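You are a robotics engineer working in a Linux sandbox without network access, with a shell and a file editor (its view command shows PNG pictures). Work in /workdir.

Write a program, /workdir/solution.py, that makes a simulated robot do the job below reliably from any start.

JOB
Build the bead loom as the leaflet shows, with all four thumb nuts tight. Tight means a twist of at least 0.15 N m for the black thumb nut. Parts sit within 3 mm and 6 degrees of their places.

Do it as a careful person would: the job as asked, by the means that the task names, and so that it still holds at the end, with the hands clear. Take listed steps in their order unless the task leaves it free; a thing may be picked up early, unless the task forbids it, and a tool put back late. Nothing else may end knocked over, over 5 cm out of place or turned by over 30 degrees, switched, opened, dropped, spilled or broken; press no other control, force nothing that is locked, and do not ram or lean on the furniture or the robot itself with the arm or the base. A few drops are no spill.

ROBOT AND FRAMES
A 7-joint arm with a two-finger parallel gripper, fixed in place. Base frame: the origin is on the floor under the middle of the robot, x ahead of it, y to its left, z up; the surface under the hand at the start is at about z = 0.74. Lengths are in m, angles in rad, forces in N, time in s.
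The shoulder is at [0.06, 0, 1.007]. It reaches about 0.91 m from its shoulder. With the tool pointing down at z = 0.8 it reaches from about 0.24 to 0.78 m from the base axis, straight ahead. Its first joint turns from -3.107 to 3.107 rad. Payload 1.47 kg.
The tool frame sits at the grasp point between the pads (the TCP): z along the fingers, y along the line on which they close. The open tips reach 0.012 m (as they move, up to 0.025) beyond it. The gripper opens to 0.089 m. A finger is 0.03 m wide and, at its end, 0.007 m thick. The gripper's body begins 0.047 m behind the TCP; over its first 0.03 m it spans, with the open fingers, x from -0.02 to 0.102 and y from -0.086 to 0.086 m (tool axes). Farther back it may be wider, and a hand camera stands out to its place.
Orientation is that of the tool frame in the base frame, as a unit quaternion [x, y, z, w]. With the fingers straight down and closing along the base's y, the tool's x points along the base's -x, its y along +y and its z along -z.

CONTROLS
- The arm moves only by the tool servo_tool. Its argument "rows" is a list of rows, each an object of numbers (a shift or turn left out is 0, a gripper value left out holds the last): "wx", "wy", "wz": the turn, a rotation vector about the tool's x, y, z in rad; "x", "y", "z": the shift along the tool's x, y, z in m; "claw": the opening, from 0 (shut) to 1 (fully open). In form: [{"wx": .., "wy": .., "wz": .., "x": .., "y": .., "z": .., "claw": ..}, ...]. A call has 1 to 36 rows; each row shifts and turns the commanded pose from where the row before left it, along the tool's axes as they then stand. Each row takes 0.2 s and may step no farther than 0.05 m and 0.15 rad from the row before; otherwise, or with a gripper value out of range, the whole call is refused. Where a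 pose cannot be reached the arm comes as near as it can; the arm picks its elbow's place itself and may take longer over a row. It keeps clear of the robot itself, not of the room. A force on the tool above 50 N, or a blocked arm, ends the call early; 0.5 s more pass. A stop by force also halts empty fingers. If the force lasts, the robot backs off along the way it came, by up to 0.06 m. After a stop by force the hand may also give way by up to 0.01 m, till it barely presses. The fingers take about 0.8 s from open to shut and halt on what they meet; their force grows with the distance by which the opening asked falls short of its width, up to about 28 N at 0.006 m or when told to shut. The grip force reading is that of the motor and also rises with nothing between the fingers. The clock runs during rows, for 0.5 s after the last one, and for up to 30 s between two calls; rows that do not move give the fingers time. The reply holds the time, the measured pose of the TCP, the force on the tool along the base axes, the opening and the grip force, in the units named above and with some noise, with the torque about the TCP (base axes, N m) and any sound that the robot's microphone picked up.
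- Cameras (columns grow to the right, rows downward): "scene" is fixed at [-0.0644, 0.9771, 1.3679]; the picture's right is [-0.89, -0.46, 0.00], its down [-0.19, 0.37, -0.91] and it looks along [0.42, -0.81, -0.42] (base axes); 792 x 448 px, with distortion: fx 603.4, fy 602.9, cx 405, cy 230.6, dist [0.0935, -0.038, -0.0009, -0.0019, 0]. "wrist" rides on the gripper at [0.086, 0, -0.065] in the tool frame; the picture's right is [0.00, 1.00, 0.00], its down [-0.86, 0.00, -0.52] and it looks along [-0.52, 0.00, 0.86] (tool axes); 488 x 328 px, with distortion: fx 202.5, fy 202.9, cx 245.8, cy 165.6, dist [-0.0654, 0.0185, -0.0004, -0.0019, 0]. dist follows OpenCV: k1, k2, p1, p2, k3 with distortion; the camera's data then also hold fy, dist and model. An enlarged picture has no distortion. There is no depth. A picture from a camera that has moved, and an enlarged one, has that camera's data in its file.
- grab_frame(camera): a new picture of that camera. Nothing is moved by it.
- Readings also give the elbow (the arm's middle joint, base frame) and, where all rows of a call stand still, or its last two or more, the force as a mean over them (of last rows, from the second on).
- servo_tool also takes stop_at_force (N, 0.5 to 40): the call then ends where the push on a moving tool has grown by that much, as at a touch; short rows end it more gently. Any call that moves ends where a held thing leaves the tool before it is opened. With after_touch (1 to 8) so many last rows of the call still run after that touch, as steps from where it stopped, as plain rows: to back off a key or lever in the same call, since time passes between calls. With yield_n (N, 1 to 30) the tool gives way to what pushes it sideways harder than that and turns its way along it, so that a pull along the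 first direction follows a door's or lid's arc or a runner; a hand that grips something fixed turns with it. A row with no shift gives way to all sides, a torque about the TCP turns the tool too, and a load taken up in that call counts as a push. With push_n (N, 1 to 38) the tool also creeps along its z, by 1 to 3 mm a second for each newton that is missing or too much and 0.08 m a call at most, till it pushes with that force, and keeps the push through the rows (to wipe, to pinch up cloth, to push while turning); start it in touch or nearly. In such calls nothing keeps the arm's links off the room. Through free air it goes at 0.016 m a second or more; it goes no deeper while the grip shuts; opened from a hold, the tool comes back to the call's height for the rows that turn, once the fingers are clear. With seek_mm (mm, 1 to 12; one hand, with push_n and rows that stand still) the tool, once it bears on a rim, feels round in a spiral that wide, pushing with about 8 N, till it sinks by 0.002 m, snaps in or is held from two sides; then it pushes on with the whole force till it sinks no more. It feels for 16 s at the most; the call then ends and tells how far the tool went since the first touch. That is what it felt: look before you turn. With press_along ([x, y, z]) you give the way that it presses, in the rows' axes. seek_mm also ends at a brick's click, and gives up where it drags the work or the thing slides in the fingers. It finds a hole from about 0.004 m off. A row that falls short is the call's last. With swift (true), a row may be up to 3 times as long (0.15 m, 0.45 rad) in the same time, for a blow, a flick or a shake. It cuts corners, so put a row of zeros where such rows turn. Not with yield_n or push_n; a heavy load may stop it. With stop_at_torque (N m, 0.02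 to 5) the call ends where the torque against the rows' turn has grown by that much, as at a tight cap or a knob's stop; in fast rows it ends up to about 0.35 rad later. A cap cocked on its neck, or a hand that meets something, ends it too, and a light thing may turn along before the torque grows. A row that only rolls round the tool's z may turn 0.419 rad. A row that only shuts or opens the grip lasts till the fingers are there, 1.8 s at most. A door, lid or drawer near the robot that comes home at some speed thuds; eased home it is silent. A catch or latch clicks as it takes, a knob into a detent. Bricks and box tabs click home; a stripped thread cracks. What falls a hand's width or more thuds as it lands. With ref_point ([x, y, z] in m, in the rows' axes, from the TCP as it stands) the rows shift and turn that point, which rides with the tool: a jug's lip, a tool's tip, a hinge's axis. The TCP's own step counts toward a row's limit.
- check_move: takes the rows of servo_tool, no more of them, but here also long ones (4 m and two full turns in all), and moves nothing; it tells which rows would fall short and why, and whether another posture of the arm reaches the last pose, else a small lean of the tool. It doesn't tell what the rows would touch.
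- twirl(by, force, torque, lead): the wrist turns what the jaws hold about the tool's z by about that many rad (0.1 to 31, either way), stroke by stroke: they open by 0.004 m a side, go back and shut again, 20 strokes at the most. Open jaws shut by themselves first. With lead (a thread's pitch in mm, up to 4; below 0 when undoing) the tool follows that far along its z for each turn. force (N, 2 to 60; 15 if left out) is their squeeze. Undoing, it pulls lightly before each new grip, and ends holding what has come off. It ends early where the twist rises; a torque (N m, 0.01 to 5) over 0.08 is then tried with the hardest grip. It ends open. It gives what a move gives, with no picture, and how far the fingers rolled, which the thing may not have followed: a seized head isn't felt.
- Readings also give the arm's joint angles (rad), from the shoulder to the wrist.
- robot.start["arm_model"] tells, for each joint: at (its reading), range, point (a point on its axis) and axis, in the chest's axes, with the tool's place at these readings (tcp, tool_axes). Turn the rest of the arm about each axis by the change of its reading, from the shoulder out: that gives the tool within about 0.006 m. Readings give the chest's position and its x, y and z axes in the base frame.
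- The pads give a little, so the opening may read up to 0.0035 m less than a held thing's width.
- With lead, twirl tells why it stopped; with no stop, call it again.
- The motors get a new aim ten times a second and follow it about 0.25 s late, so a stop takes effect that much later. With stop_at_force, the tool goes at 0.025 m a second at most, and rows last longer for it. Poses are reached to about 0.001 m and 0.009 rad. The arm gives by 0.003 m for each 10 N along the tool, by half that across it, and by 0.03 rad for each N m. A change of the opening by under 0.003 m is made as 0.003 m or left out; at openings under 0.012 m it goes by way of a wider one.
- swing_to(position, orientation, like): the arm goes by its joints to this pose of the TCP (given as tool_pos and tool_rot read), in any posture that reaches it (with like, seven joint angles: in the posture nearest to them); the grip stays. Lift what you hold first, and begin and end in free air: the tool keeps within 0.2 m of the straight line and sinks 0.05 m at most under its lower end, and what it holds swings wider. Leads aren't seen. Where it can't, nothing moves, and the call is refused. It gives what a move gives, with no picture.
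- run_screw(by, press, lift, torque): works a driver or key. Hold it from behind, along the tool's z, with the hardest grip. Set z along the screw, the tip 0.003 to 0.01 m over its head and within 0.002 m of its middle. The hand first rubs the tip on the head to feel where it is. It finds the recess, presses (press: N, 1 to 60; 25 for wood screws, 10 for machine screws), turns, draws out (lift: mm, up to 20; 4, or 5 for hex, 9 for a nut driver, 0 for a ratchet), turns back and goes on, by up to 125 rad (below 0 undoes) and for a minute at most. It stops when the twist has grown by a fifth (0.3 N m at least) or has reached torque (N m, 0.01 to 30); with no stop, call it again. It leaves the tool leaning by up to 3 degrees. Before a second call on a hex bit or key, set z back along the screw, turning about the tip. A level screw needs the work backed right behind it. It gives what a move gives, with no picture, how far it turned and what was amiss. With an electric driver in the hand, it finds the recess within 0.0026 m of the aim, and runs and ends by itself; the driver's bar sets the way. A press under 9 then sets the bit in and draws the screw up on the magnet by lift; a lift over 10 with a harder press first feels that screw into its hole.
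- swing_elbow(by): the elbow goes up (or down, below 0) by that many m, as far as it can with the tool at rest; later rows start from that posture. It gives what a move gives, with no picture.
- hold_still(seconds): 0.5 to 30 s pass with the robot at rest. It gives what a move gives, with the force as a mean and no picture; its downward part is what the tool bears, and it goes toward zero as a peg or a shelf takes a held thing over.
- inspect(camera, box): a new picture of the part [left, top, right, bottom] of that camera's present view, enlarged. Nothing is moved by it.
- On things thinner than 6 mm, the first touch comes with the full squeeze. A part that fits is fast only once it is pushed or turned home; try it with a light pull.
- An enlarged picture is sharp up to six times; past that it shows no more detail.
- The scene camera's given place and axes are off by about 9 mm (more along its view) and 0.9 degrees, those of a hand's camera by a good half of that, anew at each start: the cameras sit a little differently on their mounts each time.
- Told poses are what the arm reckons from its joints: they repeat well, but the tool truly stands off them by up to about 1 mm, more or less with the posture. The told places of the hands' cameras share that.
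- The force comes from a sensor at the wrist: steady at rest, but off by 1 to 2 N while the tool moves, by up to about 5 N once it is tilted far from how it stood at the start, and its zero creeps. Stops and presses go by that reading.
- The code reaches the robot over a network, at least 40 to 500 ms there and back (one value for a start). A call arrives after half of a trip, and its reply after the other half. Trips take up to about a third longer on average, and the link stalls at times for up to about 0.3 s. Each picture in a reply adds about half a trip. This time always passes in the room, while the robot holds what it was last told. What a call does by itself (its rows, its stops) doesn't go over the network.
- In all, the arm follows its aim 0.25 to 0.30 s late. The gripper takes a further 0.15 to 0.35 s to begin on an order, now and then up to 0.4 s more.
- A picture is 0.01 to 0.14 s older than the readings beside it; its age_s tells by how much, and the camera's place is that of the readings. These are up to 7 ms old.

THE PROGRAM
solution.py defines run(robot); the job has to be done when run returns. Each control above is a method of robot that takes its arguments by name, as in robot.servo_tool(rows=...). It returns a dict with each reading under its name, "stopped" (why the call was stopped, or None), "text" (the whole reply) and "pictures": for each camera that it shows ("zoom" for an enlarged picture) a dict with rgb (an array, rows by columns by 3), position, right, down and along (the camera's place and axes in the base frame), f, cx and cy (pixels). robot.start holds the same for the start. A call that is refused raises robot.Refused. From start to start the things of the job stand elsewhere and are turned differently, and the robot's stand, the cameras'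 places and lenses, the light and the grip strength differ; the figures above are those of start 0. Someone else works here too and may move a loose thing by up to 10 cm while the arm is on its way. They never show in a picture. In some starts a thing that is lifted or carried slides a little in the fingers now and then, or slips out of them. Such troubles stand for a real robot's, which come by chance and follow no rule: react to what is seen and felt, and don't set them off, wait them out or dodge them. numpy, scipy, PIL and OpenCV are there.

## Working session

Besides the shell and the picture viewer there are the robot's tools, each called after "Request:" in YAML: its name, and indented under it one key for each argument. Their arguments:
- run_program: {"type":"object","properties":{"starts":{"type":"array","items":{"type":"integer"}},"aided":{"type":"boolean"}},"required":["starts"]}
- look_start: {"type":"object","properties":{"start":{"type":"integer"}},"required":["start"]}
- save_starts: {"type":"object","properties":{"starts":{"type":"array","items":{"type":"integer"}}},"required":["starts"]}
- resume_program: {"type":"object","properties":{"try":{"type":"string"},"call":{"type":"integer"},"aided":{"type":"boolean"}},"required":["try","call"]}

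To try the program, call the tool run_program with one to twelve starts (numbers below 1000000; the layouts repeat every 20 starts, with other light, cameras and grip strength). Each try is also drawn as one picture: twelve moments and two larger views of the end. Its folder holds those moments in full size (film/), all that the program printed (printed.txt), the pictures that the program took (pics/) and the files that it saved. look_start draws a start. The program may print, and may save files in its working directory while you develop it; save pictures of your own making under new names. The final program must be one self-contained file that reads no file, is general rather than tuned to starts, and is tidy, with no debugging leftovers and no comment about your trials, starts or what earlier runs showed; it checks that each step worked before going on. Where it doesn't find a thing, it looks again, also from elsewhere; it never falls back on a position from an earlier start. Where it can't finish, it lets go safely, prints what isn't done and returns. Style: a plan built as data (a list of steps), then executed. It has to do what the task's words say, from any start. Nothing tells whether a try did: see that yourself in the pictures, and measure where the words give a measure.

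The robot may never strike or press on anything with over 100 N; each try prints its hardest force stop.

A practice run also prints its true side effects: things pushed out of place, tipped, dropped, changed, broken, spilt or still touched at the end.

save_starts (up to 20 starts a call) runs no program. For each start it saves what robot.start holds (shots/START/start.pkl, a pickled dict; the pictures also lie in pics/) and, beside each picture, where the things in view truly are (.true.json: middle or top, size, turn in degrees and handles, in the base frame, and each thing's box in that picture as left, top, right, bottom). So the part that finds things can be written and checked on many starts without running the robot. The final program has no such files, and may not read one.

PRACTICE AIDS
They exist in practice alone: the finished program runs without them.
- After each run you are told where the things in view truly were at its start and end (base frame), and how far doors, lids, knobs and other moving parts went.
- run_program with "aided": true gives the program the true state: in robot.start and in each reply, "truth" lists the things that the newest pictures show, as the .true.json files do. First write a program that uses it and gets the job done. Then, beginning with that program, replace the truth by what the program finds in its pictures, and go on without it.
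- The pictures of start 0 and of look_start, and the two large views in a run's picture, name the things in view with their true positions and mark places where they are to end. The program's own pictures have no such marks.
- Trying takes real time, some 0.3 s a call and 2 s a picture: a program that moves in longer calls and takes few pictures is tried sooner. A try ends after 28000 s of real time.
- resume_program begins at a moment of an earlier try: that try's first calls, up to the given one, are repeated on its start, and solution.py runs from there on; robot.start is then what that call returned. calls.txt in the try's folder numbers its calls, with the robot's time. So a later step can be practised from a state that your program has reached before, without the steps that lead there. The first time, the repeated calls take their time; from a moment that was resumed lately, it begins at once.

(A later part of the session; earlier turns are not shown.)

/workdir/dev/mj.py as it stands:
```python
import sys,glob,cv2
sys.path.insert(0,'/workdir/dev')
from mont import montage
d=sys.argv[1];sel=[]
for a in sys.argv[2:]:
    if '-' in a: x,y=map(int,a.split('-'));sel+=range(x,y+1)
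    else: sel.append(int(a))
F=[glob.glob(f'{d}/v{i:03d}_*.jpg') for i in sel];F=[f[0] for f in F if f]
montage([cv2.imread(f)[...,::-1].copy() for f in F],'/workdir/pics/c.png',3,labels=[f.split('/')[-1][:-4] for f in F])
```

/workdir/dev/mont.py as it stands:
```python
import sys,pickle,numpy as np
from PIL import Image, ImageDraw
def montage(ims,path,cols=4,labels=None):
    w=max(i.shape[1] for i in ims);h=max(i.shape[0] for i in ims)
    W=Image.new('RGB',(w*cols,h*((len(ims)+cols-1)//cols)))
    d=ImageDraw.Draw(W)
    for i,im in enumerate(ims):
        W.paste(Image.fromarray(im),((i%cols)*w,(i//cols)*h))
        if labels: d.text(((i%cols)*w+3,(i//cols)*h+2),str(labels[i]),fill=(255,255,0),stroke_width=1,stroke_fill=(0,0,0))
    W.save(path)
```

View /workdir/pics/c.png

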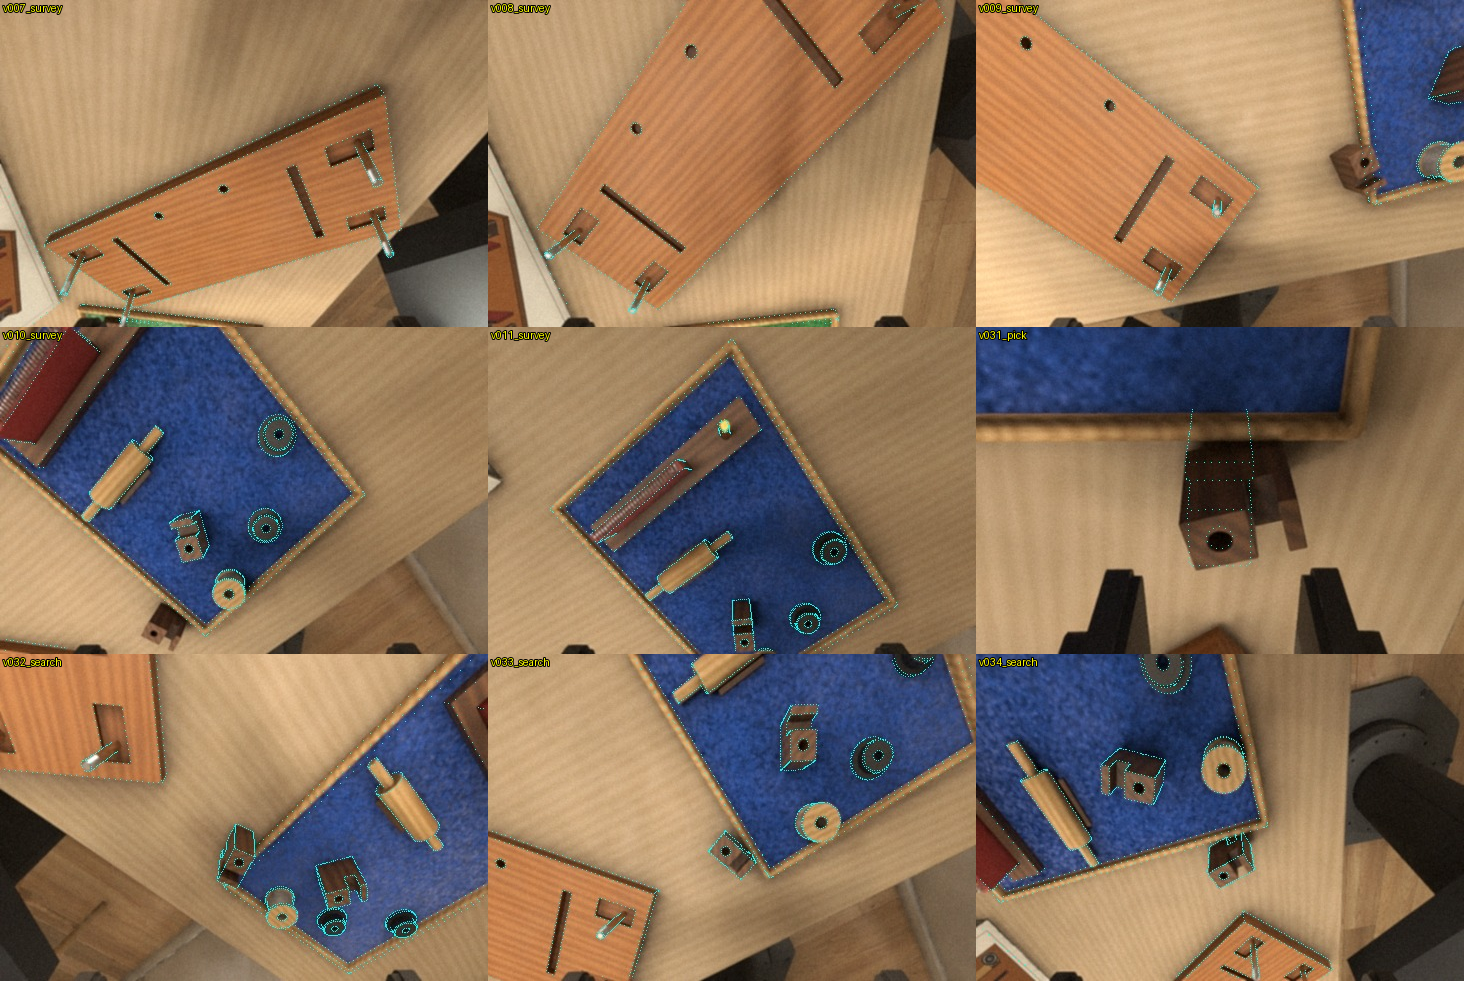

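```bash
cd /workdir; python dev/mj.py runs/013_start44 35-43
```

```text
(no output)
```

View /workdir/pics/c.png

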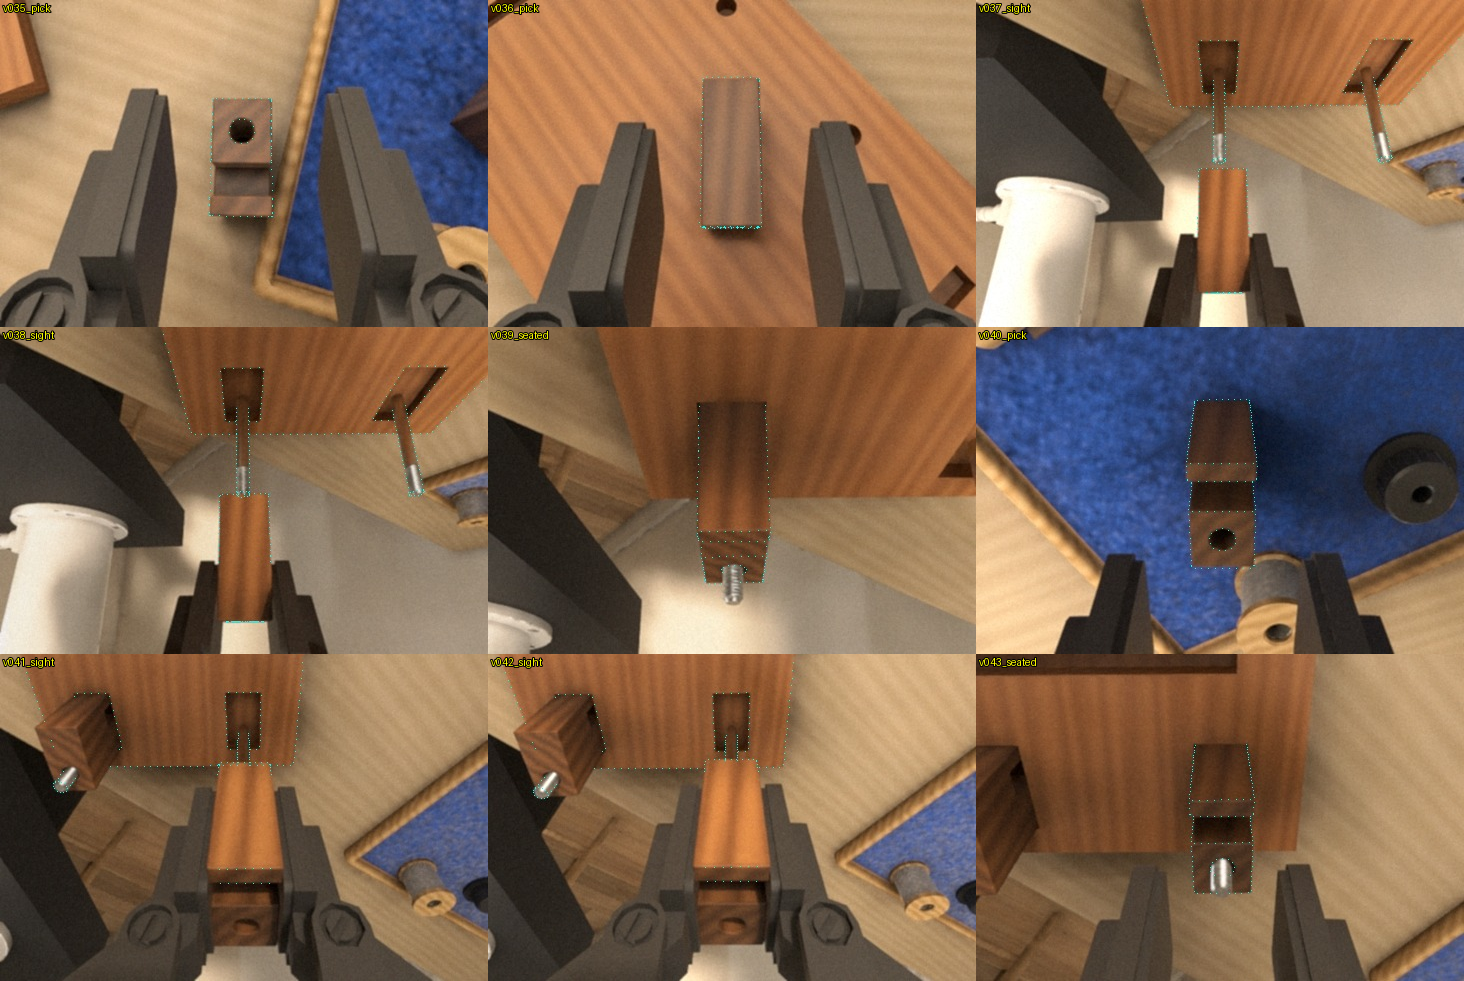

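```bash
cd /workdir; grep -n -A75 "== post 4" runs/013_start48/log.txt | cut -c1-170 | grep -v "   bed"; ls runs/013_start48 | grep jpg | tr '\n' ' '
```

```text
70:== post 4 226.1
71-  move True cost 0.4 0.0 0.1 width 0.018 0.032 0.026
72-  seen 0.82 [ 0.19 -0.87 -0.06] polar [-0.    0.01 -0.33] joints [ 1.31  0.42  0.04  1.85 -0.03  0.88 -0.31]
73-  grip 17.9 error [ 0.57  0.38 -0.05] [0.0, -0.5, 0.3]
74-  STOP stopped in row 23: the held thing left the tool; the commanded pose is now the measured one [0.45 0.2  0.86] [ 0.75  0.04 -0.29  2.32  0.03  0.76 -0.73] 0.0 [-0
75-  MISHAP the post is not in the fingers [0.45 0.2  0.85] 247.2
76-  relocate 0.90 [ 0.46  0.36 -0.19] [ 0.07 -0.04 -0.05]
77-candidates post [0.58 0.56 0.5  0.48 0.46 0.39 0.37 0.33 0.26 0.23 0.21 0.19 0.19 0.19]
78-  adopt post 0.556 [456.81 275.41 774.41] up [-1.  0. -0.] red 0.0
79-  move True cost 1.2 5.8 3.8 width 0.018 0.032 0.026
80-  seen 0.69 [ 0.72 -0.61 -0.06] polar [ 0.55 -0.67 -0.7 ] joints [ 0.62  0.07 -0.24  2.52  1.71  0.65 -2.4 ]
81-  grip 17.9 error [ 0.45 -0.6   0.06] [-2.7, -1.4, 1.8]
82-  held 1.00 [ 0.93 -0.43  0.65] [-0.03 -0.78  0.03] slid 1.00 [ 0.65 -0.38  0.83] [-0.17 -1.24  0.05]
84-  held 1.00 [ 0.07  0.21 -0.08] [-0.05  0.12  0.06] slid 1.00 [ 0.07  0.21 -0.12] [-0.15  0.05  0.24]
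86-  above [ 0.02  0.28 -0.01]
87-  bear 4.0 39.2 [3.0, 0.3, 1.0] True
88-  bear 8.0 39.0 [3.1, 0.4, 0.6] True
89-  seek 34.1 None 337.0
90-  bear 3.0 33.9 [3.0, -0.3, 1.0] True
91-  bear 8.0 34.0 [3.5, 0.1, 1.7] True
92-  seek 33.4 None 357.7
93-  bear 3.0 33.2 [1.3, -2.1, 2.4] True
94-  held 0.72 [-5.16 -0.31  1.6 ] [ 0.02 -1.83 -0.01] slid 0.95 [-6.6  -0.35  3.03] [ 0.26 -3.19 -0.09]
96-  held 0.98 [-0.03  0.44 -0.28] [-0.02 -0.02  0.02] slid 0.95 [ 0.12  0.42 -0.42] [-0.01  0.07  0.11]
98-  above [ 0.63 -0.21 -0.58]
99-  bear 4.0 35.6 [3.1, 1.4, 0.2] True
100-  bear 8.0 35.3 [4.0, 2.3, -0.4] True
101-  seek 33.8 None 391.0
102-  bear 3.0 34.0 [1.4, -2.3, 2.3] True
103-  held 0.90 [-1.56 -0.49  0.1 ] [-0.01 -0.27  0.02] slid 0.91 [-1.68 -0.51  0.21] [ 0.01 -0.38  0.13]
105-  held 0.90 [-0.3   0.29  0.11] [-0.02 -0.06  0.03] slid 0.91 [-0.4   0.26  0.21] [-0.02 -0.12  0.25]
107-  above [ 0.82 -0.48 -0.43]
108-  bear 4.0 35.2 [2.6, 1.0, -0.9] True
109-  bear 8.0 35.0 [2.6, 0.4, 0.5] True
110-  seek 34.3 None 424.4
111-  bear 3.0 34.4 [3.4, -2.3, 2.4] True
112-  MISHAP the post does not go into its place None 426.2
113-  relocate 0.90 [ 0.87 -2.3  -0.38] [ 0.01  0.02 -0.02]
114-candidates post [0.56 0.56 0.54 0.49 0.44 0.44 0.44 0.38 0.34 0.34 0.34 0.33 0.29 0.27]
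115-  adopt post 0.487 [507.81 229.32 779.8 ] up [ 0. -0. -1.] red 0.0
116-  move False cost 0.7 2.3 7.9 width 0.018 0.032 0.026
117-  seen 0.70 [-0.65 -0.98 -0.01] polar [-0.3   0.43 -0.61] joints [ 0.43  0.68  0.23  1.45 -0.36  1.52 -0.34]
118-  grip 17.9 error [-0.43 -0.15 -0.24] [2.2, 0.3, -0.1]
119-  held 0.90 [-0.89  0.22 -1.16] [-0.17 -0.31  0.06] slid 0.91 [-0.68  0.15 -1.38] [-0.46 -0.37  0.05]
120-  set down [-0.38 -0.25 -1.01]
121-  move False cost 1.0 2.2 7.9 width 0.018 0.032 0.026
122-  seen 0.57 [-1.89 -0.42 -0.11] polar [0.02 0.52 0.04] joints [1.33 1.09 0.01 0.68 0.01 1.9  0.03]
123-  grip 17.9 error [-0.69  0.84 -0.26] [2.3, 0.1, 0.4]
124-  held 0.67 [-1.33 -0.32 -0.54] [-0.12 -0.44  0.08] slid 0.81 [10.12 -0.08 15.88] [-0.23 26.54  0.18]
125-  set down [ 0.8  -0.52 -0.62]
126-  move True cost 0.6 0.4 0.1 width 0.034 0.048 0.042
127-  seen 0.01 [0. 0. 0.] polar [ 0.    0.   -1.53] joints [ 1.31  0.45  0.05  1.8  -0.02  0.89 -1.52]
128-  MISHAP the post is not where it was [0.18 0.55 0.77] 542.8
129-  relocate 0.38 [-84.09 -31.95  -0.02] [-0.   -0.   26.23]
130-candidates post [0.74 0.68 0.66 0.6  0.26 0.26 0.24 0.23 0.23 0.21 0.2  0.2  0.17 0.16]
131-  adopt post 0.738 [177.96 528.6  766.81] up [ 0. -0.  1.] red 0.0
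132-  move True cost 0.4 0.0 0.1 width 0.018 0.032 0.026
133-  seen 0.83 [ 0.18 -0.82 -0.09] polar [-0.   -0.    0.03] joints [ 1.43  0.4  -0.08  1.92  0.04  0.83  0.  ]
134-  grip 17.9 error [ 0.14 -0.29  0.02] [0.0, -0.6, 0.7]
135-  held 0.97 [ 0.53 -0.41  0.25] [-0.05  1.77  0.01] slid 0.85 [ 0.14 -0.27  0.85] [-0.18  2.28 -0.31]
137-  held 0.97 [-1.52  0.18  0.57] [-0.03 -1.02  0.01] slid 0.95 [-2.1   0.22  1.6 ] [-0.15 -0.2   0.06]
139-  above [-0.42 -0.28 -0.05]
140-  bear 4.0 -0.8 [-0.2, -0.4, 0.8] True
142-  seated 0.91 free 0.91 [ 0.24 -0.49  0.2 ]
143-== roller 1 619.3
144-  move True cost 2.3 0.3 0.2 width 0.021 0.035 0.029
145-  seen 0.70 [ 0.1  -0.18  0.02] polar [-0.    0.    0.99] joints [ 0.18  0.71 -0.01  1.38  0.01  1.06  0.99]
v001_survey.jpg v002_survey.jpg v003_survey.jpg v004_survey.jpg v005_survey.jpg v006_survey.jpg v007_survey.jpg v008_survey.jpg v009_survey.jpg v010_survey.jpg v011_survey.jpg v012_pick.jpg v013_sight.jpg v014_sight.jpg v015_seated.jpg v016_pick.jpg v017_sight.jpg v018_sight.jpg v019_seated.jpg v020_pick.jpg v021_sight.jpg v022_sight.jpg v023_seated.jpg v024_pick.jpg v025_search.jpg v026_search.jpg v027_search.jpg v028_pick.jpg v029_sight.jpg v030_sight.jpg v031_sight.jpg v032_sight.jpg v033_sight.jpg v034_sight.jpg v035_search.jpg v036_search.jpg v037_search.jpg v038_pick.jpg v039_pick.jpg v040_pick.jpg v041_search.jpg v042_search.jpg v043_search.jpg v044_pick.jpg v045_sight.jpg v046_sight.jpg v047_seated.jpg v048_pick.jpg v049_sight.jpg v050_sight.jpg v051_seated.jpg v052_pick.jpg v053_sight.jpg v054_sight.jpg v055_seated.jpg v056_pick.jpg v057_sight.jpg v058_sight.jpg v059_search.jpg v060_search.jpg v061_search.jpg v062_pick.jpg v063_search.jpg v064_search.jpg v065_search.jpg v066_pick.jpg v067_search.jpg v068_search.jpg v069_search.jpg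 v070_pick.jpg v071_search.jpg v072_search.jpg v073_search.jpg v074_pick.jpg v075_search.jpg v076_search.jpg v077_search.jpg v078_pick.jpg v079_search.jpg v080_search.jpg v081_search.jpg v082_pick.jpg v083_search.jpg v084_search.jpg v085_search.jpg v086_pick.jpg v087_search.jpg v088_search.jpg v089_search.jpg v090_pick.jpg 
```

```bash
cd /workdir; python dev/mj.py runs/013_start48 25-31 35-39
```

```text
(no output)
```

View /workdir/pics/c.png

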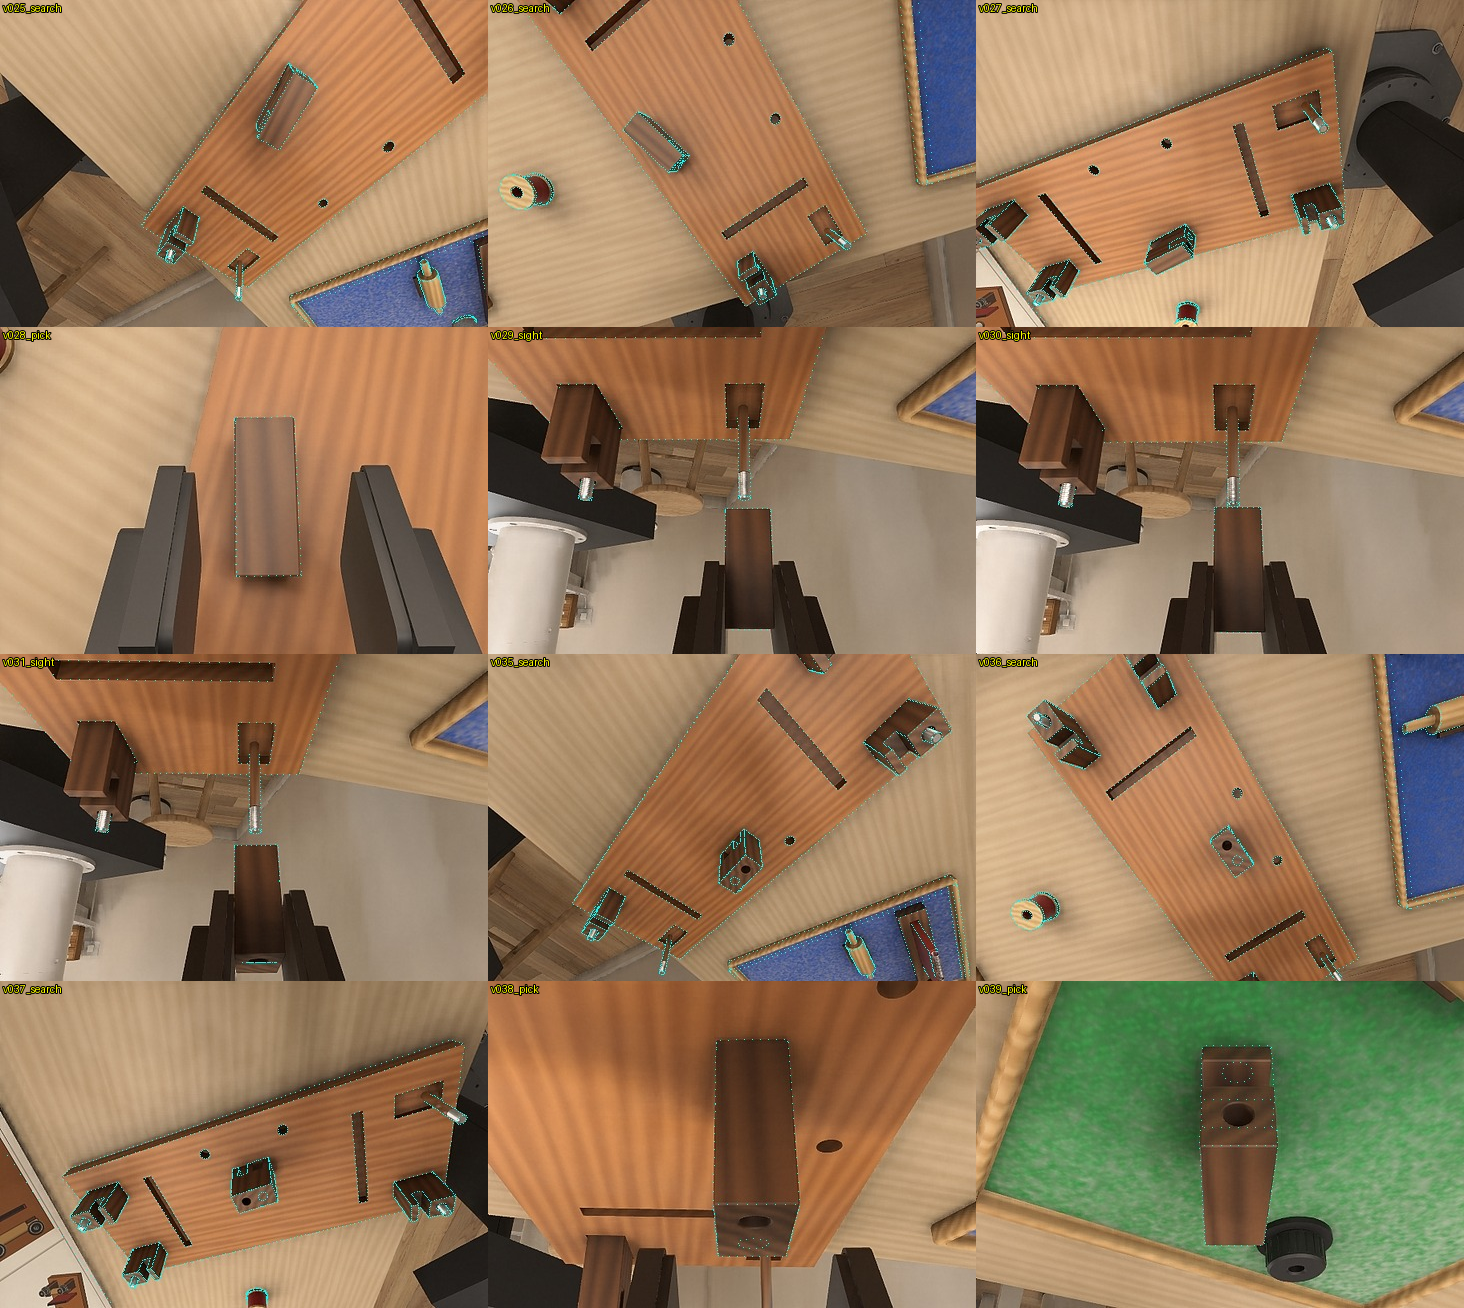

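```bash
cd /workdir; cat dev/fake.py dev/sv.py dev/x_subset.py; cat shots/0/pics/000_scene.true.json | head -c 1500
```

```text
# dry run of the job's logic on recorded survey pictures, with an ideal arm
exec(open('/workdir/dev/sv.py').read())
for _f in ('f_work','g_job'): exec(compile(open(f'/workdir/src/{_f}.py').read(),_f,'exec'))
def show(*a): pass
import pickle
class R:
    class Refused(Exception): pass
    def __init__(s,k): s.start=pickle.load(open(f'/workdir/shots/{k}/start.pkl','rb'))
d=sys.argv[1];k=int(d.split('start')[1])%20
cache_f=f'/tmp/scene_{k}.pkl'
j=Job(R(k));s=j.scene
o,V=survey_of(d);s.sketch(o);s.calibrate(V);s.detect(V,s.area(.036),False)
print(s.lacking())
for step in PLAN:
    t=time.time();part,m,final=j.choose(step);t=time.time()-t
    a,b=m.pick.pose@m.grip.pose,m.place.pose@m.grip.pose
    print(step.name,final,'%.1f %.1f %.1f'%(m.grip.cost,m.pick.cost,m.place.cost),m.grip.width,round(m.pick.opening,3),round(m.place.opening,3),j.arm.polar(a)[1:],j.arm.polar(b)[1:],'%.1fs'%t)
    part.pose,part.step=m.place.pose,step
import os
os.environ.setdefault('SRC','a_geometry b_shapes b_vision b_things c_arm d_plan e_scene')
exec(open('/workdir/dev/lib.py').read())
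import json
def note(*a): print(*[np.round(x,3) if isinstance(x,(float,np.floating)) else x for x in a])
def loadpic(f):
    j=json.load(open(f[:-4]+'.json'));j['rgb']=cv2.imread(f)[...,::-1].copy();return j
def survey_of(d,n=11):
    F=sorted(glob.glob(d+'/pics/*_zoom.png'));P=[loadpic(f) for f in F[:n+1]]
    w=loadpic(d+'/pics/000_wrist.png')
    lens=pose((.086,0,-.065),np.array([[0,1,0],[-.857,0,-.515],[-.515,0,.857]]).T)
    V=[]
    for p in P[1:]:
        if abs(p['f']-P[1]['f'])>1 or abs(p['cy']-P[1]['cy'])>1: break
        v=View(p);v.screens=[Thing(Kind('hand',hand_shape(.089,False)),v.told@inv(lens))];V.append(v)
    return View(P[0]),V
def ortho(v,T,xs,ys,z):
    P=np.stack(np.meshgrid(xs,ys),-1);P=np.dstack([P,np.full(P.shape[:2],z)])*MM
    return cv2.remap(v.rgb,v.project(apply(T,P)).astype(np.float32),None,cv2.INTER_CUBIC)
_ALL = list(PLAN)
def _build(self):
    self.survey()
    for step in _ALL[10:]:
        try: self.carry_out(step)
        except Unfinished as e:
            note("UNFINISHED", e); self.free_hand()
    self.review()
Job.build = _build
TRIES = 3
{"time_s": 0.0, "things": [{"name": "loom bed", "centre": [0.526, -0.124, 0.773], "size": [0.34, 0.14, 0.067], "yaw": -94.0, "tilt": 0, "foot_top_z": [0.74, 0.807], "box": [330, 210, 457, 298]}, {"name": "loom post", "centre": [0.423, 0.25, 0.767], "size": [0.034, 0.018, 0.045], "yaw": -90.0, "tilt": 0, "foot_top_z": [0.745, 0.79], "box": [340, 327, 361, 361]}, {"name": "loom post", "centre": [0.366, 0.028, 0.762], "size": [0.034, 0.018, 0.045], "yaw": -35.0, "tilt": 0, "foot_top_z": [0.74, 0.785], "box": [425, 282, 442, 311]}, {"name": "warp roller", "centre": [0.484, 0.24, 0.755], "size": [0.021, 0.021, 0.104], "yaw": -180.0, "tilt": 90, "foot_top_z": [0.744, 0.767], "box": [306, 322, 342, 354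]}, {"name": "red warp comb", "centre": [0.553, 0.225, 0.776], "size": [0.008, 0.09, 0.058], "yaw": 0.0, "tilt": 0, "foot_top_z": [0.747, 0.805], "box": [280, 291, 314, 337]}, {"name": "reel pin", "centre": [0.553, 0.14, 0.774], "size": [0.008, 0.008, 0.055], "yaw": -90.0, "tilt": 0, "foot_top_z": [0.747, 0.802], "box": [321, 282, 326, 304]}, {"name": "red thread reel", "centre": [0.426, 0.136, 0.76], "size": [0.031, 0.031, 0.03], "yaw": -162.0, "tilt": 0, "foot_top_z": [0.745, 0.775], "box": [373, 305, 389, 327]}, {"name": "loom post", "centre": [0.401, -0.415, 0.767], "size": [0.034, 0.018, 0.045], "yaw": 170.0, "tilt": 0, "foot_top_z": [0.745, 0.79], "box": [484, 205, 500, 227]}, {"name": "loom post", "centre": [0.415, -0.504, 0.767], "size": [0.034, 0.018, 0.045], "yaw": -178.0, "t
```

```bash
cd /workdir; python - <<'E'
import json,numpy as np
for k in range(20):
    T=json.load(open(f'shots/{k}/pics/000_scene.true.json'))['things']
    odd=[(t['name'],t['centre'],t['tilt']) for t in T if t['foot_top_z'][0]<0.7425 and 'tray' not in t['name'] and 'bed' not in t['name'] and 'leaf' not in t['name']]
    bed=[t for t in T if 'bed' in t['name']][0]
    print(k,len(T),bed['centre'][:2],bed['yaw'],odd)
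print(set(t['name'] for t in T))
E
```

```text
0 16 [0.526, -0.124] -94.0 [('loom post', [0.366, 0.028, 0.762], 0), ('white thread reel', [0.358, -0.263, 0.755], 0)]
1 16 [0.42, 0.319] -38.0 []
2 16 [0.53, 0.346] 149.0 []
3 16 [0.467, 0.462] -42.0 [('black thumb nut', [0.512, 0.204, 0.748], 0)]
4 16 [0.339, 0.351] -94.0 [('loom post', [0.452, 0.118, 0.762], 0)]
5 16 [0.548, 0.283] -58.0 [('loom post', [0.43, 0.47, 0.762], 0)]
6 16 [0.385, 0.304] 96.0 []
7 16 [0.475, 0.21] -145.0 [('red thread reel', [0.387, 0.41, 0.755], 0), ('loom post', [0.569, 0.054, 0.762], 0)]
8 16 [0.498, 0.255] -118.0 [('red thread reel', [0.363, 0.374, 0.755], 0), ('loom post', [0.671, 0.213, 0.762], 0), ('black thumb nut', [0.419, 0.504, 0.748], 0)]
9 16 [0.452, 0.39] -45.0 [('loom post', [0.574, 0.202, 0.762], 0), ('black thumb nut', [0.491, 0.194, 0.748], 0)]
10 16 [0.504, -0.107] 96.0 [('loom post', [0.364, -0.282, 0.762], 0)]
11 16 [0.494, -0.113] -91.0 [('red thread reel', [0.376, -0.002, 0.755], 0), ('loom post', [0.349, -0.266, 0.762], 0), ('black thumb nut', [0.343, -0.317, 0.748], 0)]
12 16 [0.497, 0.321] -43.0 [('loom post', [0.289, 0.37, 0.762], 0), ('loom post', [0.656, 0.198, 0.762], 0), ('black thumb nut', [0.537, 0.088, 0.748], 0)]
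13 16 [0.555, 0.381] -37.0 [('loom post', [0.326, 0.405, 0.762], 0), ('black thumb nut', [0.548, 0.147, 0.748], 0)]
14 16 [0.36, 0.332] -87.0 []
15 16 [0.461, -0.022] -95.0 []
16 16 [0.511, -0.176] -99.0 [('loom post', [0.37, 0.004, 0.762], 0), ('loom post', [0.533, 0.029, 0.762], 0)]
17 16 [0.443, -0.151] 178.0 []
18 16 [0.455, 0.43] -41.0 [('loom post', [0.516, 0.207, 0.763], 0)]
19 16 [0.46, 0.221] 173.0 []
{'loom bed', 'white thread reel', 'reel pin', 'warp roller', 'red thread reel', 'black thumb nut', 'loom post', 'red warp comb'}
```

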